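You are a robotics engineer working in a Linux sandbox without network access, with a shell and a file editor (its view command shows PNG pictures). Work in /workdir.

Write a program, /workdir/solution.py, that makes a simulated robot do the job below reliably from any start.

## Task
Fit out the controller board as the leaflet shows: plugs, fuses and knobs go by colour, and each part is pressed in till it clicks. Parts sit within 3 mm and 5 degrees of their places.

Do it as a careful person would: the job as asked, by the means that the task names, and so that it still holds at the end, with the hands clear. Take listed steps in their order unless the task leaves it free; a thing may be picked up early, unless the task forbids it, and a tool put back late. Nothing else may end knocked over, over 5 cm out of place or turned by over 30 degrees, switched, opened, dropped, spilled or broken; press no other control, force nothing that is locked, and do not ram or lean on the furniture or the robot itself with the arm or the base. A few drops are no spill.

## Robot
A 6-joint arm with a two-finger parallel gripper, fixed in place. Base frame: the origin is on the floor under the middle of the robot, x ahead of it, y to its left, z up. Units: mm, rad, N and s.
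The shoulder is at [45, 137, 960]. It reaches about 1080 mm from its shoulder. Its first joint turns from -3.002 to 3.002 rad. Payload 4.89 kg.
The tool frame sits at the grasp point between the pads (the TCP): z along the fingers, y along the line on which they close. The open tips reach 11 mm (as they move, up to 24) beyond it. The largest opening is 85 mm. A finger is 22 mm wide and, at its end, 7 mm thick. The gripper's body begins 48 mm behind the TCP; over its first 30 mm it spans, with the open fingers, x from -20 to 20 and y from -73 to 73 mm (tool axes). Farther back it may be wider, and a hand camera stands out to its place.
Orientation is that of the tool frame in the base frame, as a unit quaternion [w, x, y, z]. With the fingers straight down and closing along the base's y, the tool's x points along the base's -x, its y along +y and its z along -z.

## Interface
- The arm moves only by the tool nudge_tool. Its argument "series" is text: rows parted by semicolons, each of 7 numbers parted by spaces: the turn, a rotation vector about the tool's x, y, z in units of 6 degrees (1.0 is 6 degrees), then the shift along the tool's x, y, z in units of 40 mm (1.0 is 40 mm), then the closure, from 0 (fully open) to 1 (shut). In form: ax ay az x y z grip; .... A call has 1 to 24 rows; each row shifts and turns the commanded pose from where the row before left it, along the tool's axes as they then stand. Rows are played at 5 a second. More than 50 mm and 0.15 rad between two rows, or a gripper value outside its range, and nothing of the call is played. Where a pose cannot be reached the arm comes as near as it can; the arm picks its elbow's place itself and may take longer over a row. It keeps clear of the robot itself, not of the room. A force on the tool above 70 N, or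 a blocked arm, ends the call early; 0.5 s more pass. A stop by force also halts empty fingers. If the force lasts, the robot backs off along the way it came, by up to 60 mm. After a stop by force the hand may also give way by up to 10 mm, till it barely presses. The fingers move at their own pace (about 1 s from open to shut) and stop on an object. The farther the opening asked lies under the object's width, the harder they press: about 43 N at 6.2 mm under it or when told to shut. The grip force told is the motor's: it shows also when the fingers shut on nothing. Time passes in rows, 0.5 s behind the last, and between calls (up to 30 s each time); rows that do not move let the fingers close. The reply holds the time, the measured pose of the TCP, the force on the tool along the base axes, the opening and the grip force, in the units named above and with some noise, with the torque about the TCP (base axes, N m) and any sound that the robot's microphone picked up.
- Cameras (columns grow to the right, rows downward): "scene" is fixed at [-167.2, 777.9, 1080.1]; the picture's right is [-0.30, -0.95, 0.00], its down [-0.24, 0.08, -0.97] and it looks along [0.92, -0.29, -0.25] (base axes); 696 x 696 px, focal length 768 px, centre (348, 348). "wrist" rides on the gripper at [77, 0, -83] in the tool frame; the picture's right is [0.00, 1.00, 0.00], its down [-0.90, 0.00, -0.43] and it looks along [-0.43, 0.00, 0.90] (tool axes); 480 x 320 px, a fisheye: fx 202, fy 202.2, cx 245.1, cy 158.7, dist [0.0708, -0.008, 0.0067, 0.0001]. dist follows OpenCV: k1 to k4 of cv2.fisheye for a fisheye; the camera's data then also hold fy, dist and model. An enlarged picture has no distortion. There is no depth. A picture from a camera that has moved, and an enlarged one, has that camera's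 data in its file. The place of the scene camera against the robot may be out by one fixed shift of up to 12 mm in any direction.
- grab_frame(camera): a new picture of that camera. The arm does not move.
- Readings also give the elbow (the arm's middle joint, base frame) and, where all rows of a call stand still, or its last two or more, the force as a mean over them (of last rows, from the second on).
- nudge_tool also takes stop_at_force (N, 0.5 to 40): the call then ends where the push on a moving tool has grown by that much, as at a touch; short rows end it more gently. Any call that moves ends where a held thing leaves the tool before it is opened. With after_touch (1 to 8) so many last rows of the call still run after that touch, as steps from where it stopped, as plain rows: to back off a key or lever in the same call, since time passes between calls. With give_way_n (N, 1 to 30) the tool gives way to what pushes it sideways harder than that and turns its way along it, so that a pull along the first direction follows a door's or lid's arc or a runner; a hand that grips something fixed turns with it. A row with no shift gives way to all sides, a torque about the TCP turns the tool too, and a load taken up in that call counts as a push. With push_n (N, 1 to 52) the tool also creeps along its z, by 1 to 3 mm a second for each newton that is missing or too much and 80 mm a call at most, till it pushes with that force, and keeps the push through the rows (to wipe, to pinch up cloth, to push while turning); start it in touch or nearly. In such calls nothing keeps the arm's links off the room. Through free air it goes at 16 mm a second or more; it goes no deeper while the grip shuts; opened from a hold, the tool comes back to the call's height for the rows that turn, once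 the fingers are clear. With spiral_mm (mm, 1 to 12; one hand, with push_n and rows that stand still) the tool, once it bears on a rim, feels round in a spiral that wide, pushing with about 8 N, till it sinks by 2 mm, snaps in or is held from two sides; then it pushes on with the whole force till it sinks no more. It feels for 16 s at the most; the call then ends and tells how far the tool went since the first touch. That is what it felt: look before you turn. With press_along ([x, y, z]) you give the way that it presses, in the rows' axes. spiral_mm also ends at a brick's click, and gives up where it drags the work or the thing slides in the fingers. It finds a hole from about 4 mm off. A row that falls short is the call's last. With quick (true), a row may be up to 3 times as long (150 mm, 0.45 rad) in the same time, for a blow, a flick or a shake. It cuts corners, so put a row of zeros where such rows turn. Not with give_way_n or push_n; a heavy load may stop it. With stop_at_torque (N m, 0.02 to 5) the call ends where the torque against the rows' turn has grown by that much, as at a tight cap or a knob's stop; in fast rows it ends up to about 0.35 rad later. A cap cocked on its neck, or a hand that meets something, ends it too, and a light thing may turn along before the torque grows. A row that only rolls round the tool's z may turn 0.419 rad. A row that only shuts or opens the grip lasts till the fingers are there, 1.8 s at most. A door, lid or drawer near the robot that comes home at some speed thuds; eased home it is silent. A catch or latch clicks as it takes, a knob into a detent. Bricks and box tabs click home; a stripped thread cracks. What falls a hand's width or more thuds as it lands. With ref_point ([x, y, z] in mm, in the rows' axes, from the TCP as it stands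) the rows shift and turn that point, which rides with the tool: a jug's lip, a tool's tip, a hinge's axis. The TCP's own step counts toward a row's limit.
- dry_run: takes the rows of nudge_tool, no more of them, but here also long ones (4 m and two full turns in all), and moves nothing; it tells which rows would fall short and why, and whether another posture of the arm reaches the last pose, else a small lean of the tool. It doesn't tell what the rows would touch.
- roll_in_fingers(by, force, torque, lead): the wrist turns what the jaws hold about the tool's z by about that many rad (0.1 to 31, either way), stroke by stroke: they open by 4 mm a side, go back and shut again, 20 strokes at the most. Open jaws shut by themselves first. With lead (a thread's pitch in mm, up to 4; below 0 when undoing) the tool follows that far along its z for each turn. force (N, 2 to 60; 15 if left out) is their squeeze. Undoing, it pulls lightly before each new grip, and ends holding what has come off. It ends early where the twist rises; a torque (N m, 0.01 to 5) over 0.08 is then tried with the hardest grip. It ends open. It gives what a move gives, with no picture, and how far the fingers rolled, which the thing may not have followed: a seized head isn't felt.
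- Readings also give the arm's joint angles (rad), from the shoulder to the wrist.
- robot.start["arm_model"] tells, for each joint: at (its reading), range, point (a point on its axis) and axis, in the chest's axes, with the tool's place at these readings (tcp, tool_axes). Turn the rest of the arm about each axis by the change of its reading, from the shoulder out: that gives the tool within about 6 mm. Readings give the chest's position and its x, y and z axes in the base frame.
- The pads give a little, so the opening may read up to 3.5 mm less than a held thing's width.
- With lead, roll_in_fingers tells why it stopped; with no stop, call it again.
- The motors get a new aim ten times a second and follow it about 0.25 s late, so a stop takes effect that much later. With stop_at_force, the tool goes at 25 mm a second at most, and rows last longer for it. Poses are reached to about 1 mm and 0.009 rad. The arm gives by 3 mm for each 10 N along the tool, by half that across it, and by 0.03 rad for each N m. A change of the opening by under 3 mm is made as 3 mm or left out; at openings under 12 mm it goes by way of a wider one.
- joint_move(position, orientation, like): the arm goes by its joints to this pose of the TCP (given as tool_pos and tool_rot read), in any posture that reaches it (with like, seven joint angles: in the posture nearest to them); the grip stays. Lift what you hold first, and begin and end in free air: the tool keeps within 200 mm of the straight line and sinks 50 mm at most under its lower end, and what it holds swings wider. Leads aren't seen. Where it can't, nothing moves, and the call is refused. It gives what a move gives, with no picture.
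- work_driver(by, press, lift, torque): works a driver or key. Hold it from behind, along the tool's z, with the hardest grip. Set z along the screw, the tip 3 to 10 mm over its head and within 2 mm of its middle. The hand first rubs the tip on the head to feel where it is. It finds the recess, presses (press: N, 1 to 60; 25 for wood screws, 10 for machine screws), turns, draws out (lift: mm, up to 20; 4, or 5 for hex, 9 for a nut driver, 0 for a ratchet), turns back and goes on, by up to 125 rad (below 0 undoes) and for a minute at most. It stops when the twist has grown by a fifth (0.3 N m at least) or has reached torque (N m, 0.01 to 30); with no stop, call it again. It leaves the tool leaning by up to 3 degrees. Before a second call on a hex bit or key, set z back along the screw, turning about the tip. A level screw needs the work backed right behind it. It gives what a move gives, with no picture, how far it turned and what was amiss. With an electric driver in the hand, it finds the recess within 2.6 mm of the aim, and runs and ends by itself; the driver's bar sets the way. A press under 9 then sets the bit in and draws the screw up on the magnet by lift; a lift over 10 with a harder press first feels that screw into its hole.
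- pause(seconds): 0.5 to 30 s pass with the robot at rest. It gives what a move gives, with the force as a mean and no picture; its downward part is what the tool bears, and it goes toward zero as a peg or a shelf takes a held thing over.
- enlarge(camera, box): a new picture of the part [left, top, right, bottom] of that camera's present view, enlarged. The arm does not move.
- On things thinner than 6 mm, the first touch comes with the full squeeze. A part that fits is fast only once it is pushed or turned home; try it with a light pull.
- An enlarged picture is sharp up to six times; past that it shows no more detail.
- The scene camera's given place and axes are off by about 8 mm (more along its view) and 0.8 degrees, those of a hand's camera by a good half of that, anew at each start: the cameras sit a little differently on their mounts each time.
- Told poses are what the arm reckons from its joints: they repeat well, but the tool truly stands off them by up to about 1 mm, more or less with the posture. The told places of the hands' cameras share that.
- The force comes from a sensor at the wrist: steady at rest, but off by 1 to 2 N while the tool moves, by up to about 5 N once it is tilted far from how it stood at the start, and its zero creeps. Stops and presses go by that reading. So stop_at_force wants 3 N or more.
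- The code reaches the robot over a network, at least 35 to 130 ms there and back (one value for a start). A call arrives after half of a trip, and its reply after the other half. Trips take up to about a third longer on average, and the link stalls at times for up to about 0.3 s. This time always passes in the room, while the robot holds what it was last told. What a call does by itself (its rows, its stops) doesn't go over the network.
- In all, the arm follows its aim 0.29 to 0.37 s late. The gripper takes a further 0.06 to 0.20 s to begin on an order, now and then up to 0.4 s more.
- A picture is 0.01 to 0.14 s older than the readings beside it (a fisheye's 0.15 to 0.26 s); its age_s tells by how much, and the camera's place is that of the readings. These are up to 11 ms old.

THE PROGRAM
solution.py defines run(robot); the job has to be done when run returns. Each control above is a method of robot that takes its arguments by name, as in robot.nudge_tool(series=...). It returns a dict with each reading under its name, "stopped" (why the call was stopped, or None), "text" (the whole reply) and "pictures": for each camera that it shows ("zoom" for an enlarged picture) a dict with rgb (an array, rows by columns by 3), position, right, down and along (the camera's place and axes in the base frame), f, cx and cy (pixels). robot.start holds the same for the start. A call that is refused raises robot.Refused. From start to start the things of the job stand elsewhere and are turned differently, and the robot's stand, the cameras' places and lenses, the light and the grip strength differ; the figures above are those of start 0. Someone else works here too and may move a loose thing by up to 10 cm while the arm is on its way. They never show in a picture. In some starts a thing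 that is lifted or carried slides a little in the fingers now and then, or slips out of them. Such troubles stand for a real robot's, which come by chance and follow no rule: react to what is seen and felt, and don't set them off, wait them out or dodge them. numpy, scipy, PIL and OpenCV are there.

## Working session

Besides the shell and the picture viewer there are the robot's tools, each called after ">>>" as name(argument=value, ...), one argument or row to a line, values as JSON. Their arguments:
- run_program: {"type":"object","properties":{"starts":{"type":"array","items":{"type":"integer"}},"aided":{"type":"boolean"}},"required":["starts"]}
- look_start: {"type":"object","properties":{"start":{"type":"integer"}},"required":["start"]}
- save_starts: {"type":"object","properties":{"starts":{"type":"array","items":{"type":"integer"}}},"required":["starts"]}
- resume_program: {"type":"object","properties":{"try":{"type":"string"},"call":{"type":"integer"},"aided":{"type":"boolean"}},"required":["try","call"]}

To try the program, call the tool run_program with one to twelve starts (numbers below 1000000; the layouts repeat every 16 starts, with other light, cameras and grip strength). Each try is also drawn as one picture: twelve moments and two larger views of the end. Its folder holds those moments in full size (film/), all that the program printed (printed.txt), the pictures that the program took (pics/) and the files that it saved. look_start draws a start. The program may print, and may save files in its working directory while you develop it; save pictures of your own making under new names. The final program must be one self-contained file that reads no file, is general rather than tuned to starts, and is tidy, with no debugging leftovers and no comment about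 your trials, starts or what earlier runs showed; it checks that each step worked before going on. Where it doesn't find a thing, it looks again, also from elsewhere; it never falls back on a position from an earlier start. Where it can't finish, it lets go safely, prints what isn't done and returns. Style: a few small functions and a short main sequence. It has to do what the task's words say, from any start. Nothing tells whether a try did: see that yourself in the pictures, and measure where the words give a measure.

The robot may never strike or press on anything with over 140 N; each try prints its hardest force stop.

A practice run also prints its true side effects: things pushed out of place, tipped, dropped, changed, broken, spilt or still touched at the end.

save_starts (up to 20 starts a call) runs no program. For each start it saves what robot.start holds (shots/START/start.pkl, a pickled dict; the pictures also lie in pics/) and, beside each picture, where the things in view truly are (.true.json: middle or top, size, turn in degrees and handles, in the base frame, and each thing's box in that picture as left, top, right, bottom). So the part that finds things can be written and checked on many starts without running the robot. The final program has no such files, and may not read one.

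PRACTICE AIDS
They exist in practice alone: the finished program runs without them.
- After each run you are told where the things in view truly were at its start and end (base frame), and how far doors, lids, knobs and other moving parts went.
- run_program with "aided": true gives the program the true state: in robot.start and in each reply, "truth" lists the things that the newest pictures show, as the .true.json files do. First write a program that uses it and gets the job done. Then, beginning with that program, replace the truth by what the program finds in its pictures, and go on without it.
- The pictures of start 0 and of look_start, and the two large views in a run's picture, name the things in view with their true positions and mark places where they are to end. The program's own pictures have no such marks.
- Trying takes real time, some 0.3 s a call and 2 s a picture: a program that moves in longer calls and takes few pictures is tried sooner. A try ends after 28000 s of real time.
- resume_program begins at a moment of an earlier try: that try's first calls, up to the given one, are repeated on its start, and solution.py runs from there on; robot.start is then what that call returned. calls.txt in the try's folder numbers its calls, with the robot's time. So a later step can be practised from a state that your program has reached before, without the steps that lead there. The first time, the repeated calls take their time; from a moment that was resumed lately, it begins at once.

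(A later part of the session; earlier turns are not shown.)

```bash
cd /workdir/dev/src; cat 30_hand.py 40_cell.py 45_survey.py
```

```text
# ---------------------------------------------------------------- the arm and its hand

DOWN = turn(Y, 180)


class Trouble(Exception):
    """A step did not work out."""


class Unsafe(Exception):
    """Going on could do harm."""


def tip(width):
    """How far the fingertips reach beyond the TCP: they swing on an arc."""
    return np.sqrt(57.15 ** 2 - (width / 2 - 6.2) ** 2) - 33.15


@functools.cache
def fingers(width):
    """Pads and their backings, in the tool frame."""
    end = tip(width)
    return Shape([Solid(size, end - 37.5, end - short, (0, side * (width / 2 + out))) for side in (-1, 1)
                  for size, out, short in (((22, 6.5), 3.25, 0), ((14.5, 7), 10, 6.5))], gap=2)


@functools.cache
def body(width):
    """Points on the rest of the hand: knuckles, links, housing, plug box and camera."""
    solids = [*row((28, 30), tip(width) - 60, 23.5, (0,), (-width / 2 - 15, width / 2 + 15)),
              Solid((40, min(width + 84, 146)), -55, -35), Solid((40, 146), -100, -55), Solid(80, -200, -100),
              Solid((24, 34), -120, -83, (-42, 0)), Solid((34, 30), -115, -81, (80, 0))]
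    return np.array([entry[:3] for solid in solids for entry in (*solid.edges(9), *solid.skin(18))])


class Hand:
    """Moves the tool. Poses are given in the work frame, which is the base frame until the board is found."""

    def __init__(self, robot):
        self.robot, self.reading, self.frame, self.closure = robot, robot.start, np.eye(4), 0.0
        self.clicks, self.knocks = 0, 0  # how many it has heard, and how often it has run into something
        self.lens = robot.start["pictures"]["wrist"]
        self.camera, self.camera_error = inv(self.pose) @ camera_pose(self.lens), np.eye(4)
        # The arm's lengths and offsets, for telling which poses it reaches.
        model = robot.start["arm_model"]
        points, across = np.array(model["point"] + [model["tcp"]]), np.array(model["axis"][1])
        self.side, self.inset = (points[6] - points[[0, 4]]) @ across
        points -= np.outer((points - points[0]) @ across, across)
        self.shoulder = points[1] + robot.start["chest position"]
        self.arm = norm(points[1] - points[3]) + norm(points[3] - points[4])
        self.wrist = norm(np.cross(points[5] - points[7], model["axis"][6]))
        self.length = abs((points[5] - points[7]) @ model["axis"][6])

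    @property
    def pose(self):
        w, x, y, z = self.reading["tool_rot"]
        return inv(self.frame) @ pose(Rotation.from_quat([x, y, z, w]).as_matrix(), self.reading["tool_pos"])

    @property
    def width(self):
        return self.reading["gripper_width"]

    def posture(self, T, spare=True):
        """For tool poses: whether the arm reaches them, its last joint's angle and the middles of its wrist joints.
        With spare, some room is left for corrections."""
        T = self.frame @ T
        axis = T[..., :3, 2]
        second = T[..., :3, 3] - self.length * axis
        out = second - self.shoulder
        swing = np.arctan2(out[..., 1], out[..., 0])
        swing = swing - np.arcsin(np.minimum(self.side / norm(out[..., :2], axis=-1), 1))
        across = np.stack([-np.sin(swing), np.cos(swing), 0 * swing], -1)
        link = np.cross(across, axis)
        bend = norm(link, axis=-1)
        link = link / np.maximum(bend, 1e-9)[..., None]
        first = second + self.wrist * link
        stretch = norm(first - self.inset * across - self.shoulder, axis=-1)
        roll = np.arctan2(-(link * T[..., :3, 1]).sum(-1), (link * T[..., :3, 0]).sum(-1))
        fine = (stretch < self.arm - 5 - 8 * spare) & (stretch > 300)
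        fine = fine & (bend > 0.28 + 0.07 * spare) & (abs(roll) < 2.995 - 0.05 * spare)
        joints = np.stack([second, first, first - self.inset * across], -2)
        return fine, roll, moved(inv(self.frame), joints)

    def way(self, *poses, stride=48, sweep=0.14):
        """Steps through poses: straight, and rolling the way round that the last joint allows."""
        steps = []
        for start, goal in zip(poses, poses[1:]):
            ends = []
            for T in (start, goal):
                axis = np.cross(-Z, T[:3, 2])
                lean = axis * np.arctan2(norm(axis), -T[2, 2]) / max(norm(axis), 1e-9)
                upright = Rotation.from_rotvec(-lean).as_matrix() @ T[:3, :3] @ DOWN[:3, :3]
                ends.append(np.r_[T[:3, 3], lean, np.arctan2(upright[1, 0], upright[0, 0])])
            change = ends[1] - ends[0]
            rolled = self.posture(start)[1] - self.posture(goal)[1]
            change[6] += 2 * np.pi * np.round((rolled - change[6]) / (2 * np.pi))
            count = int(max(norm(change[:3]) / stride, (norm(change[3:6]) + abs(change[6])) / sweep)) + 1
            q = ends[0] + np.outer(np.arange(1, count + 1) / count, change)
            steps.append(step(q[:, :6]) @ turn(Z, np.degrees(q[:, 6])) @ DOWN)
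        return np.concatenate(steps)

    def follow(self, poses, rest=2, **options):
        """Plays poses as rows, then rests; tells why it was stopped, if it was."""
        poses = np.array([self.pose, *poses])
        steps = unstep(inv(poses[:-1]) @ poses[1:]) if len(poses) > 1 else []
        rows = [[*s[3:] / np.radians(6), *s[:3] / 40, self.closure] for s in [*steps, *np.zeros((rest, 6))]]
        for first in range(0, len(rows), 24):
            series = ";".join(" ".join(f"{value:.5f}" for value in values) for values in rows[first:first + 24])
            self.reading = self.robot.nudge_tool(series=series, **options)
            self.clicks += self.reading.get("heard", "").count("snap")
            trace(self, len(rows), options)  # dev
            if self.reading["stopped"]:
                self.knocks += "passed its limit" in self.reading["stopped"]
                break
        return self.reading["stopped"]

    def go(self, goal, stride=48, **options):
        return self.follow(self.way(self.pose, goal, stride=stride), **options)

    def open_to(self, width):
        closure = float(np.clip(1 - width / 85, 0, 1))
        if closure != self.closure:
            self.closure = closure
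            self.follow([], rest=1)

    def enlarge(self, point, half):
        """An enlarged picture round a point, as the hand camera sees it now."""
        x, y, z = moved(inv(self.pose @ self.camera @ self.camera_error), point)
        lens, angle = self.lens, np.arctan2(np.hypot(x, y), z)
        radius = lens["f"] * angle * np.polyval([*lens["dist"][::-1], 1], angle ** 2)
        centre = np.array([lens["cx"], lens["cy"]]) + radius * np.array([x, y]) / max(np.hypot(x, y), 1e-9)
        centre = np.clip(centre, half, np.array(lens["rgb"].shape[1::-1]) - half).astype(int)
        box = [int(value) for value in (*centre - half, *centre + half)]
        picture = self.robot.enlarge(camera="wrist", box=box)["pictures"]["zoom"]
        return View(picture, inv(self.frame), self.camera_error)
# ---------------------------------------------------------------- moving about and looking

CARRY = 70  # the height at which the empty hand travels
MARGINS = (0.5, 1.5, 3, 7)
SLANTS = np.array([turn(Z, round_) @ turn(Y, slant) @ turn(Z, roll) @ DOWN for slant in range(0, 71, 10)
                   for round_ in range(0, 360, 20 if slant else 360) for roll in range(0, 360, 15)])


class Cell:
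    """The hand, and what is known of the table."""

    def __init__(self, robot):
        self.hand, self.parts, self.move = Hand(robot), kit(), None  # move: the one under way, if a part is held
        self.astray, self.surveys, self.bare = True, 0, None  # astray: the board has to be found; bare: views of it
        self.leaflet = shift(115, 118, 0) @ turn(X, -30)  # a place to keep clear of until it has been seen
        self.map()

    def map(self, *without):
        """Renews the relief from the parts' poses."""
        parts = [part for part in self.parts if part.pose is not None and part not in without]
        placed = [(LEAFLET.solids[0], self.leaflet), *((solid, p.pose) for p in parts for solid in p.shape.solids)]
        self.relief = Relief(FLOORS + HOLDERS + BOARD.solids + BYSTANDERS, placed, MARGINS)

    def room(self, poses, width, spare=True):
        """Whether the arm reaches these poses with its wrist and the hand's body clear of everything."""
        fine, _, joints = self.hand.posture(poses, spare)
        round_joint = 62 * np.array([-Z, Y, (Y - Z) / 2 ** 0.5, (X - Z) / 2 ** 0.5, (-X - Z) / 2 ** 0.5])
        wrist = (joints[:, :, None] + round_joint).reshape(len(poses), -1, 3)
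        fine &= (wrist[..., 2] > self.relief.under(wrist)[..., -1]).all(1)
        fine[fine] = self.relief.gaps(poses[fine], body(round(width)))[:, -1] > 5
        return fine

    def route(self, start, goal, width, held):
        """A way between two poses that passes over everything on the table, low if a part is held; or None."""
        hand, points = self.hand, np.r_[fingers(round(width)).points[::4], body(round(width)), held]

        def lifted(poses, height):
            return pose(at=np.outer(np.maximum(0, height - moved(poses, points)[..., 2].min(1)), Z)) @ poses

        middle = shift(0, -60, 100) @ turn(Z, 90) @ DOWN
        for detour, height in product(([], [middle]), (32, 50, 72, 110) if len(held) else (CARRY, 110)):
            ends = lifted(np.array([start, *detour, goal]), height)
            over = lifted(np.r_[ends[:1], hand.way(*ends, stride=14, sweep=0.046)], height)
            if self.room(over[1:], width, False).all() and (self.relief.gaps(over[1:], points)[:, -1] > 7).all():
                return np.r_[hand.way(start, over[0]), over[3::3], over[-1:], hand.way(over[-1], goal)]
        return None

    def travel(self, goals):
        """Goes to the first of these poses to which there is a way, and tells which it was."""
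        held = self.move.held if self.move else np.zeros((0, 3))
        for index, goal in enumerate(goals):
            way = self.route(self.hand.pose, goal, self.hand.width, held)
            if way is not None:
                stopped = self.hand.follow(way, rest=3)
                if stopped:
                    raise Trouble(stopped)
                return index
        raise Trouble("there is no way there")

    def look(self, point, side, distance=175, half=40):
        """An enlarged picture of a point, taken from as near to a direction as can be."""
        hand = self.hand
        hand.open_to(85)
        sight = hand.camera @ turn(X, half / 7)
        backs = [shift(0, 0, -far) @ inv(sight) for far in (distance, distance + 60)]
        poses = np.concatenate([shift(*point) @ SLANTS @ back for back in backs])
        off = np.arccos(np.clip(-(poses @ sight)[:, :3, 2] @ side / norm(side), -1, 1))
        swing = norm(poses[:, :3, 2] - hand.pose[:3, 2], axis=1)
        swing += abs(hand.posture(poses)[1] - hand.posture(hand.pose)[1])
        cost = off + 0.05 * swing + 0.15 * (1 + poses[:, 2, 2]) + np.repeat((0, 0.25), len(SLANTS))
        chunks = (chunk[self.room(chunk, 85)] for chunk in np.array_split(poses[np.argsort(cost)], 40))
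        goals = (T for chunk in chunks for T in chunk[self.relief.gaps(chunk, fingers(85).points[::4])[:, -1] > 25])
        self.travel(islice(goals, 60))
        return self.picture(point, half)

    def picture(self, point, half):
        """An enlarged picture from where the hand is, without the fingers."""
        view = self.hand.enlarge(point, half)
        view.cover(fingers(round(self.hand.width)).solids, self.hand.pose)
        return view

    def cover_fitted(self, views, sought=None):
        """Leaves the fitted parts out of pictures, but not where a sought part's colour shows in front of them."""
        for view, part in product(views, self.parts):
            if part.done:
                distinct = sought and any(sought.colour in group and part.colour not in group for group in AKIN)
                view.cover(part.shape.solids, part.seat, COLOURS[sought.colour] if distinct else ())
# ---------------------------------------------------------------- learning where things are

def green_patches(view):
    """Outlines of the green patches in a picture, the largest first."""
    red, green, blue = cv2.split(view.soft ** 2)
    mask = ((green > 1.25 * red) & (green > 1.1 * blue) & (green > 0.1)).astype(np.uint8)
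    mask = cv2.morphologyEx(mask, cv2.MORPH_CLOSE, np.ones((9, 9)))
    outlines = cv2.findContours(mask, cv2.RETR_EXTERNAL, cv2.CHAIN_APPROX_NONE)[0]
    return [outline[:, 0] for outline in sorted(outlines, key=cv2.contourArea, reverse=True)[:3]]


def find_board(hand, aside, height=772):
    """Sets the work frame roughly, from a look down on the green board: first where the scene camera shows green,
    then round the front of the robot. height is a first guess, which the board's size in the picture corrects.
    Tells whether it has seen the board."""
    hand.frame = np.eye(4)
    scene = View(hand.robot.grab_frame(camera="scene")["pictures"]["scene"])
    greens = [scene.on_level(patch, height).mean(0) for patch in green_patches(scene)]
    for spot in greens + [turn(Z, angle)[:3, 0] * 750 + height * Z for angle in (35, 15, 55, -5)]:
        facing = turn(Z, np.degrees(np.arctan2(spot[1], spot[0])))
        above = shift(*spot) @ facing @ shift(-80, aside, 250) @ DOWN
        if not hand.posture(above)[0] or hand.go(above, rest=3):
            continue
        view = hand.enlarge(spot, 100)
        for patch in green_patches(view):
            middle, sides, angle = cv2.minAreaRect(view.on_level(patch, height)[:, :2].astype(np.float32))
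            scale = np.sqrt(214 * 144 / max(np.prod(sides), 1))
            if abs(scale - 1) < 0.25 and abs(max(sides) * scale - 214) < 12:
                eye = view.pose[:3, 3]
                origin = eye + (np.r_[middle, height] - eye) * scale - PCB * Z
                frame = shift(*origin) @ turn(Z, angle + 90 * (sides[0] < sides[1]))
                hand.frame = frame @ turn(Z, 180 * (frame[:3, 1] @ facing[:3, 0] < 0))
                return True
    return False


def toward(bearing, slant):
    """A direction by its bearing and its slant from the vertical, in degrees."""
    return (turn(Z, bearing) @ turn(Y, slant))[:3, 2]


def calibrate(cell):
    """Finds the board's exact pose and the hand camera's true place on the tool from views all round.
    Tells whether the pictures bear them out; if they do not, nothing is changed."""
    sights = ((-60, -90, 50), (60, -90, 0), (60, -20, 50), (-60, 0, 20),
              (0, 70, 30), (60, 130, 30), (-60, 180, 50), (60, 200, 10))
    views = [cell.look((x, 0, PCB), toward(bearing, slant), 220, 70) for x, bearing, slant in sights]
    cell.cover_fitted(views)

    def board(x):
        return shift(*x[6:9]) @ turn(Z, x[9])

    doubt = (6, 6, 6, 0.01, 0.01, 0.01, 10, 10, 10, 3)  # the camera's shift and turn, then the board's
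    frame, error = cell.hand.frame, cell.hand.camera_error
    for slide in (44, 30, 0):
        x, share = fit_edges(BOARD, views, lambda x, view: inv(view.pose @ step(x[:6])) @ board(x),
                             doubt, (8, 8, 6, 4, 3, 3), slide)
        frame, error = frame @ board(x), error @ step(x[:6])
        for view in views:
            view.pose = inv(board(x)) @ view.pose @ step(x[:6])
        note("calibrate", x[:3], x[3:6] * 1000, share, frame[:3, 3])  # dev
    if share > 0.6:
        cell.hand.frame, cell.hand.camera_error = frame, error
    return share > 0.6


def find_leaflet(views):
    """The pose of the leaflet behind the board."""
    views, fits = [view for view in views if view.pose[1, 3] > 0], []
    for along in range(95, 140, 5):
        def leaflet(x):
            return shift(along + x[0], 119 + x[1], 0) @ turn(Z, x[2]) @ turn(X, -30)

        x, share = fit_edges(LEAFLET, views, lambda x, view: inv(view.pose) @ leaflet(x), (4, 3, 1), (8, 6, 4, 3))
        fits.append((share, leaflet(x)))
    note("leaflet", [(round(float(fit[0]), 2), round(fit[1][0, 3])) for fit in fits])  # dev
    return max(fits, key=lambda fit: fit[0])[1]


def survey(cell, sought):
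    """Looks for a part, and for others that are not where they were: by turns round where it was lost and all over
    the table, each time from other places."""
    rows = [[(x, y, 10) for x in np.arange(first, last, 116) + 29 * (cell.surveys % 3)] for y, first, last in
            ((-115, -390, 380), (0, -322, 380), (105, -390, 380), (195, -360, -100))]
    points = [point for i, points in enumerate(rows) for point in points[::(-1) ** i]]
    if sought.lost is not None and sought.searches % 2 == 0:
        points = [point for point in points if norm((point - sought.lost)[:2]) < 185]
    side = toward(130 * cell.surveys, 12 * (cell.surveys > 0))
    cell.surveys, sought.searches, sought.lost = cell.surveys + 1, sought.searches + 1, None
    views = [cell.look(point, side, 260, 85) for point in points]
    keep("survey", views, sought)  # dev
    if cell.bare is None:
        cell.bare, cell.leaflet = views, find_leaflet(views)
    for view in views:
        view.cover(LEAFLET.solids, cell.leaflet)
    cell.cover_fitted(views, sought)
    for part in cell.parts:
        if part.pose is not None and not part.done and gone(part, views):
            part.pose = None
    find(cell.parts, views, cell.bare)
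    cell.map()


def gone(part, views):
    """Whether the pictures show that a part is no longer at its pose."""
    views = [view for view in views if view.sees(part.middle)]
    note("still", part.name, len(views), len(views) and sharpen(part, views, part.pose)[1], likeness(part, views, part.pose[None], 1)[0])  # dev
    if len(views) < 2:
        return False
    return likeness(part, views, part.pose[None], 1)[0] < 50 or sharpen(part, views, part.pose)[1] < 0.3


def inspect(cell, part):
    """Looks at a part from close by for its exact pose; tells whether it is there."""
    spot = part.middle
    foot = np.degrees(np.arctan2(-part.pose[1, 2], -part.pose[0, 2])) if part.pose[2, 2] < 0.9 else 180
    foot += 35 * part.mishaps
    views = [cell.look(spot, toward(foot + bearing, slant)) for bearing, slant in ((120, 30), (240, 30), (0, 45))]
    keep("inspect0", views, part) if part.mishaps else 0  # dev
    cell.cover_fitted(views, part)
    score, T, share = locate(part, views, spot, 2)
    note("inspect", part.name, spot.round(), round(max(score, -999)), round(share, 2), T is not None and unstep(inv(part.pose) @ T))  # dev
    keep("inspect", views, part, T)  # dev
    if share < 0.35 or score * share < 140:
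        part.pose, part.lost = None, spot
        part.misses.append(spot)
        return False
    part.pose, part.searches = max(T @ part.looks, key=lambda T: (T * part.pose)[:3, :3].sum()), 0
    return True
```

```bash
cd /workdir/dev/src; cat 50_plan.py; cat ../lab.py ../kv.py ../rp.py
```

```text
# ---------------------------------------------------------------- choosing a grip

WIDER, LOOSER = 7, 5  # how much more than its width the fingers open to take a part, and to leave it
ACROSS, DEEP = np.arange(-24, 25), np.arange(-20, 20)  # the fingertips' places on a part's face


class Move:
    """A part taken with a grip (the tool's pose in its frame) at one pose and left at another."""

    def __init__(self, cost, part, width, grip, start, goal):
        self.cost, self.part, self.width, self.start, self.goal = cost, part, width, start, goal
        self.grip = self.planned = grip

    @property
    def held(self):
        """The part's points in the tool frame."""
        return moved(inv(self.grip), self.part.rough.points)

    @property
    def fits(self):
        """Whether it ends in the part's socket."""
        return norm(self.goal[:3, 3] - self.part.seat[:3, 3]) < 5

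    def reconsider(self, T):
        """From now on takes the part to lie turned by T, which leaves it looking the same."""
        self.start, self.grip, self.planned = self.start @ T, inv(T) @ self.grip, inv(T) @ self.planned


def face(shape, axis):
    """The width across an axis, and points on what the pads can meet there, with their weights."""
    lowest, rows = (shape.middles - shape.halves)[:, axis].min(), []
    for solid in shape.solids:
        if (solid.middle - solid.half)[axis] < lowest + 0.4:
            half = solid.half * (np.arange(3) != axis)
            if solid.round:
                half[:2] = np.minimum(half[:2], 2.5)
            points = solid.middle + list(product(*(spaced(-h, h, 1) for h in half)))
            points[:, axis] = shape.middle[axis]
            rows.append(np.c_[points, np.full(len(points), max(1, 4 / max(1, round(2 * np.sort(half)[1]))))])
    return round(shape.size[axis]), np.concatenate(rows)[:, :3], np.concatenate(rows)[:, 3]


def pad_places(part, frame, width, points, weights):
    """Grips in a given orientation, and the cost of their holding little of the part."""
    across, _, deep = moved(inv(frame), points).T
    between = np.clip((11 - abs(across - ACROSS[:, None])) / 1.2, 0, 1)
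    areas = weights * between @ np.clip((DEEP - deep[:, None]) / 1.2, 0, 1)
    across, deep = np.meshgrid(ACROSS, DEEP, indexing="ij")
    bite = cv2.distanceTransform((areas > 1).astype(np.uint8), cv2.DIST_L2, 5) + np.where(areas > 1, 0, -9)
    fine = (areas > 8) & (bite > 1.5) & (deep - moved(inv(frame), part.rough.points)[:, 2].min() < 36)
    fine &= (areas < 70) | ((across % 2 == 0) & (deep % 2 == 0))
    grips = frame @ pose(at=np.c_[across[fine], 0 * across[fine], deep[fine] - tip(width)])
    return grips, 2 * np.exp(-areas[fine] / 10) + 5 / areas[fine] + 10 * np.exp(-bite[fine])


def upward(T):
    """The steepest way up that runs along the pads."""
    up = Z - T[:3, 1] * T[2, 1]
    return up / norm(up)


def finger_cost(relief, poses, widths, rises=(0,)):
    """The cost of the fingers coming near things at these poses, and on the way up from them."""
    up = upward(poses[0]) @ poses[0, :3, :3]
    points = np.concatenate([fingers(width).points + rise * up for width in widths for rise in rises])
    heights = points @ poses[0, 2, :3]
    gaps = relief.gaps(poses, points[heights < heights.min() + 32])
    return np.where(gaps[:, 0] > 0.4, np.exp(-gaps.clip(0) / 0.8) @ (0.8, 0.5, 0.15, 0.02), np.inf)


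def finger_costs(cell, poses, costs, grips, widths, rises):
    """A table of costs, by the part's pose and by grip. Only the four cheapest poses are gone into."""
    table = np.full((len(poses), len(grips)), np.inf)
    for i in np.argsort(costs)[:4]:
        if np.isfinite(costs[i]) and len(grips):
            table[i] = costs[i] + finger_cost(cell.relief, poses[i] @ grips, widths, rises)
    return table


def posture_cost(cell, poses, width, spare=True):
    """The cost of leaning and rolling the tool; infinite where arm or hand have no room."""
    usable = (poses[..., 2, 2] < -0.35) & (abs(poses[..., 2, 1]) < 0.75)
    if usable.any():
        usable[usable] = cell.room(poses[usable], width + WIDER, spare)
    lean, roll = np.arccos(-poses[..., 2, 2].clip(-1, 1)), cell.hand.posture(poses)[1]
    return np.where(usable, 0.1 * lean ** 2 + 0.01 * roll ** 2, np.inf)


def moves(cell, part, start, goals, stride, seated):
    """The best move for each orientation of the fingers on the part, from a pose to one of the goals."""
    starts = start[None]
    if part.kind is knob:
        starts = start @ turn(Z, np.degrees(np.arctan2(-start[2, 0], start[2, 1])) + np.arange(0, 360, 30))
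    swings = (turn(Y, np.arange(-180, 180, stride))[:, None] @ turn(Z, (0, 180))).reshape(-1, 4, 4)
    for axis in {knob: (0, 2), transformer: (0, 1)}.get(part.kind, (0, 1, 2)):
        width, points, weights = face(part.shape, axis)
        frames = shift(*points.mean(0)) @ (turn(Z, 90), np.eye(4), turn(X, 90))[axis] @ DOWN @ swings
        tools = frames[:, None] @ shift(0, 0, -tip(width) - 4)
        takes, leaves = (posture_cost(cell, poses @ tools, width) for poses in (starts, goals))
        eyes = goals @ frames[:, None] @ (0.6, 0, -0.8, 0)
        leaves += 1.5 * np.maximum(0, 0.6 - eyes[..., 2]) * seated  # the camera sees a socket best from above
        for frame, take, leave in compress(zip(frames, takes, leaves), np.isfinite(takes.min(1) + leaves.min(1))):
            grips, costs = pad_places(part, frame, width, points, weights)
            take = finger_costs(cell, starts, take, grips, (width, width + WIDER), (0, 10))
            fine = np.isfinite(take.min(0))
            grips, costs, take = grips[fine], costs[fine], take[:, fine]
            leave = finger_costs(cell, goals, leave, grips, (width, width + LOOSER), (0,))
            costs = costs + take.min(0) + leave.min(0) + 0.3 * (axis == 2)
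            if np.isfinite(costs).any():
                i = costs.argmin()
                yield Move(costs[i], part, width, grips[i], starts[take[:, i].argmin()], goals[leave[:, i].argmin()])


def plan(cell, part, start, goal, stride=5):
    """The best move of a part to a goal that the arm can make, or None. After mishaps, other moves get a chance."""
    options = moves(cell, part, start, raised(goal, 1) @ part.spins, stride, goal is part.seat)
    for move in sorted(options, key=lambda move: move.cost + RANDOM.uniform(0, 0.25 * part.mishaps))[:20]:
        ends = np.array([move.start, move.goal]) @ move.grip
        if cell.room(ends, move.width + WIDER).all() and cell.route(*ends, move.width, move.held) is not None:
            return move
    return None


def free_spots(cell, near, radius):
    """Level places with room round them, rather away from the table's edge."""
    grid = np.stack(np.meshgrid(np.arange(-330, 301, 2.0), np.arange(-196, 91, 2.0), 0), -1)[:, :, 0]
    grid[..., 2] = cell.relief.under(grid)[..., 1]
    level = (cv2.morphologyEx(grid[..., 2], cv2.MORPH_GRADIENT, np.ones((3, 3))) < 0.5) & (grid[..., 2] < MAT + 1)
    room = 2 * cv2.distanceTransform(np.pad(level, 1).astype(np.uint8), cv2.DIST_L2, 3)[1:-1, 1:-1]
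    grid, worth = grid.reshape(-1, 3), np.minimum(room, radius).ravel()
    worth -= (norm(grid - near, axis=1) + norm(grid - (0, -100, 0), axis=1)) / 60 + (-100 - grid[:, 1]).clip(0) / 6
    for _ in range(3):
        spot = grid[worth.argmax()]
        worth[norm(grid - spot, axis=1) < 100] = -np.inf
        yield spot


def rests(cell, part, near, *more):
    """Poses in which a part can be laid aside: the ways in which it lies firmly, and more."""
    upright, flat, edgewise = np.eye(4), turn(X, 90), turn(X, 90) @ turn(Z, 90)
    lies = {fuse: [flat], card: [flat], knob: [upright, flat], transformer: [upright, flat, edgewise]}
    lies = [*lies.get(part.kind, [flat, upright, edgewise]), *more]
    places = free_spots(cell, near, norm(part.shape.size) / 2 + 10)
    for spot, lie, yaw in product(places, lies, (0, -60, 60, -120, 120, 180)):
        T = turn(Z, yaw) @ lie @ shift(*-part.shape.middle)
        yield shift(*spot - moved(T, part.rough.points)[:, 2].min() * Z) @ T


def next_move(cell, part):
    """The move to a part's seat; or, where that is awkward, to a place from which it is easier; or None."""
    fair = (1.9 if part.kind is fuse else 1.0) + 0.3 * part.shifts
    cell.map(part)
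    best = plan(cell, part, part.pose, part.seat)
    cost = best.cost if best else 20
    for rest in takewhile(lambda _: cost > fair, rests(cell, part, part.middle)):
        first = plan(cell, part, part.pose, rest, 15)
        if first and first.cost < cost:
            second = plan(cell, part, rest, part.seat)
            both = max(first.cost, second.cost if second else 10) + 0.2
            if both < cost:
                best, cost = first, both
    return best


def open_goals(cell, move, goals):
    """Those of the goals at which a held part can be left, the easiest first."""
    poses = goals @ move.grip
    costs = posture_cost(cell, poses, move.width, False)
    for i in np.flatnonzero(np.isfinite(costs)):
        costs[i] += finger_cost(cell.relief, raised(poses[i], 2)[None], (move.width, move.width + LOOSER))[0]
    return goals[np.argsort(costs)[:np.isfinite(costs).sum()]]


def pushers(cell, points, heading, way):
    """Poses of the shut fingers from which they can push a part's points along a way, with their cost."""
    tips = fingers(0).points
    for roll, aside in product((0, 90, 180, 270), (-10, -5, 0, 5, 10)):
        T = heading @ shift(0, aside, 0) @ turn(Z, roll) @ DOWN
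        back, front = moved(inv(heading), points), moved(inv(heading) @ T, tips[tips[:, 2] > tip(0) - 15])
        back = back[abs(back[:, 1] - aside) < np.ptp(front[:, 1]) / 2]
        if len(back):
            T = shift(*heading[:3, 0] * (back[:, 0].min() - front[:, 0].max() - 2)) @ T
            T = raised(T, 0.7 - cell.relief.gaps(way @ T, tips)[:, 1].min())
            bite = heading[2, 3] + back[:, 2].max() - T[2, 3] + tip(0)
            if bite > 1.5 and cell.room(way[[0, -1]] @ T, 0).all():
                yield 2 / bite + 0.02 * abs(aside), T


def shoves(cell, part):
    """Ways to push a part into more room, the best first: the tool's first pose and its travel."""
    points, found = moved(part.pose, part.rough.points), []
    ring = part.middle + np.concatenate([turn(Z, np.arange(0, 360, 10))[:, :3, 0] * r for r in (12, 18, 24, 30)])
    for angle, length in product(range(0, 360, 15), (12, 24, 36, 60)):
        heading = shift(*part.middle) @ turn(Z, angle)
        way = pose(at=np.outer(np.arange(0, length + 1, 2), heading[:3, 0]))
        gaps, (x, y, _) = cell.relief.gaps(way, points)[:, 0], part.middle + way[-1, :3, 3]
        if gaps.min() >= min(gaps[0], 0) - 1.5 and x < 350 and y > -175:
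            crowding = (cell.relief.under(moved(way[-1], ring))[:, 0] - points[:, 2].min() - 1).clip(0, 3).mean()
            crowding += (y > 60) * ((y - 60) / 60 + max(x + 130, 0) / 100)  # the leaflet cramps the hand
            found += [(crowding + cost + RANDOM.uniform(0, 0.1 * part.mishaps), T, way[-1])
                      for cost, T in pushers(cell, points, heading, way)]
    return [entry[1:] for entry in sorted(found, key=lambda entry: entry[0])]
import sys,pickle,time,glob,os,json
sys.path.insert(0,'/workdir/dev')
for _f in sorted(glob.glob('/workdir/dev/src/*.py')): exec(compile(open(_f).read(),_f,'exec'))
np.set_printoptions(precision=2,suppress=True,linewidth=150)
def say(h,msg=''):
    r=h.reading; extra={k:v for k,v in r.items() if k in('heard',) or k.startswith('out of')}
    print(f"{r['time_s']:.1f} {msg} p={h.pose[:3,3]} F={inv(h.frame)[:3,:3]@r['wrist_force']} w={h.width} g={r['finger_force']} {(r['stopped'] or '')[:50]} {extra or ''}")
def pack(v): return dict(pose=v.pose,f=v.f,centre=v.centre,png=cv2.imencode('.png',v.rgb)[1],free=cv2.imencode('.png',v.free.astype(np.uint8))[1],tag=getattr(v,'tag',None))
def unpack(d):
    T=d['pose']; v=View(dict(right=T[:3,0],down=T[:3,1],along=T[:3,2],position=T[:3,3],f=d['f'],cx=d['centre'][0]+.5,cy=d['centre'][1]+.5,rgb=cv2.imdecode(d['png'],1)))
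    v.free=cv2.imdecode(d['free'],0); v.tag=d['tag']; return v
def draw(v,shape,T,crop=None,size=None,im=None,col=(255,0,255)):
    C=inv(v.pose)@T; P,D=shape.outline(inv(C)[:3,3]); im=v.rgb.copy() if im is None else im; uv=v.pixels(C,P)
    if crop:
        c=v.pixels(C,shape.middle); k=size/(2*crop); A=np.array([[k,0,size/2-k*c[0]],[0,k,size/2-k*c[1]]]); im=cv2.warpAffine(im,A,(size,size),flags=cv2.INTER_CUBIC); uv=uv*k+A[:,2]
    for p in np.clip(uv,-1e4,1e4): cv2.circle(im,tuple(int(q) for q in np.round(p*16)),10,col,-1,cv2.LINE_AA,4)
    return im
def truth(s): return json.load(open('/workdir/shots/%d/pics/000_scene.true.json'%(s%16)))['things']
CELL=[]; LOG=[None]; KEPT=[0]
def _log(*a):
    if not CELL: return
    if LOG[0] is None: LOG[0]=open('log.txt','w')
    print('%6.1f'%CELL[0].hand.reading['time_s'],*a,file=LOG[0],flush=True)
def note(*a): _log(*a)
def trace(h,n,options):
    r=h.reading; _log('      .',n,{k:v for k,v in options.items() if k!='press_along'} or '',h.pose[:3,3],'F',inv(h.frame)[:3,:3]@r['wrist_force'],'w',h.width,(r['stopped'] or '')[:70],{k:v for k,v in r.items() if k=='heard' or k.startswith('out of')} or '')
def keep(tag,views,part=None,T=None):
    if not CELL: return
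    KEPT[0]+=1; c=CELL[0]; _log('      keep',KEPT[0],tag)
    pickle.dump(dict(tag=tag,views=[pack(v) for v in views],part=part and c.parts.index(part),T=T,hand=c.hand.pose,frame=c.hand.frame,leaflet=c.leaflet,poses=[p.pose for p in c.parts],done=[p.done for p in c.parts]),open('k%03d.pkl'%KEPT[0],'wb'))
def meddle(cell): pass
import traceback
_Trouble_init=Trouble.__init__
def _ti(self,*a):
    Exception.__init__(self,*a); _log('   raised at',' < '.join(f.name for f in traceback.extract_stack()[-2:-7:-1]))
    if CELL and 'no way' in str(a[0]): keep('noway',[])
Trouble.__init__=_ti
def upset(cell, part): pass
def unseat(cell): pass
def label(cell, part):
    t=LAST[0]
    if not t: return ''
    want=moved(cell.hand.frame@part.seat,part.shape.middle); things=t['things'] if isinstance(t,dict) else t
    c=min((np.array(x.get('centre',x.get('middle',[0,0,0]))) for x in things),key=lambda c:norm(c-want))
    return 'true z %s'%c[2]
LAST=[None]
_enl=Hand.enlarge
def _enlarge(self,point,half):
    r=self.robot; orig=r.enlarge
    class P:
        def __getattr__(s,k): return getattr(r,k)
        def enlarge(s,**a):
            out=orig(**a); LAST[0]=out.get('truth'); return out
    self.robot=P()
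    try: return _enl(self,point,half)
    finally: self.robot=r
Hand.enlarge=_enlarge
exec(open('data.py').read())
K=kit(); run=glob.glob('/workdir/runs/'+sys.argv[1])[0]; ims=[];lab=[]
size=int(os.environ.get('S',380)); crop=int(os.environ.get('C',190))
for n in sys.argv[2:]:
    k=pickle.load(open(run+'/k%03d.pkl'%int(n.rstrip('r')),'rb'))
    for d in k['views']:
        v=unpack(d); v.rgb=(np.sqrt(v.rgb/255.)*255).astype(np.uint8)
        if k['T'] is None or n.endswith('r'): ims.append(cv2.resize(v.rgb,(size,size),interpolation=cv2.INTER_AREA))
        elif k['part'] is None: ims.append(cv2.resize(draw(v,BOARD,k['T']),(size,size),interpolation=cv2.INTER_AREA))
        else: ims.append(draw(v,K[k['part']].shape,k['T'],crop,size))
        lab.append(n+' '+k['tag'])
mont(ims,min(len(ims),1520//size),labels=lab)
exec(open('data.py').read())
class Fake:
    def __init__(s,n): s.start=pickle.load(open('/workdir/shots/%d/start.pkl'%(n%16),'rb'))
def state(run,n):
    d=glob.glob('/workdir/runs/'+run)[0]; k=pickle.load(open(d+'/k%03d.pkl'%n,'rb')); cell=Cell(Fake(int(d.split('start')[1])))
    cell.hand.frame=k['frame']; cell.leaflet=k['leaflet']
    for p,T,dn in zip(cell.parts,k['poses'],k['done']): p.pose,p.done=T,dn
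    return cell,(cell.parts[k['part']] if k['part'] is not None else None),k
def overlap(m):
    ax=abs(m.grip[:3,1]).argmax(); w,P,W=face(m.part.shape,ax); Q=moved(inv(m.grip),P); ins=np.minimum(11-abs(Q[:,0]),tip(w)-Q[:,2])
    return 'xyz'[ax],[int(W[ins>t].sum()) for t in (0,1,2,3)]
if __name__=='__main__':
  for run,n in (('017_start16',21),('017_start3',20),('017_start4',23),('017_start5',32)):
    cell,p,k=state(run,n); m=next_move(cell,p); a=m.start@m.grip
    print(run,p.name,round(m.cost,2),m.fits,a[:3,3],a[:3,2],a[:3,1],overlap(m),'low',moved(a,fingers(m.width).points)[:,2].min(),p.pose[2,:3],p.middle)
```

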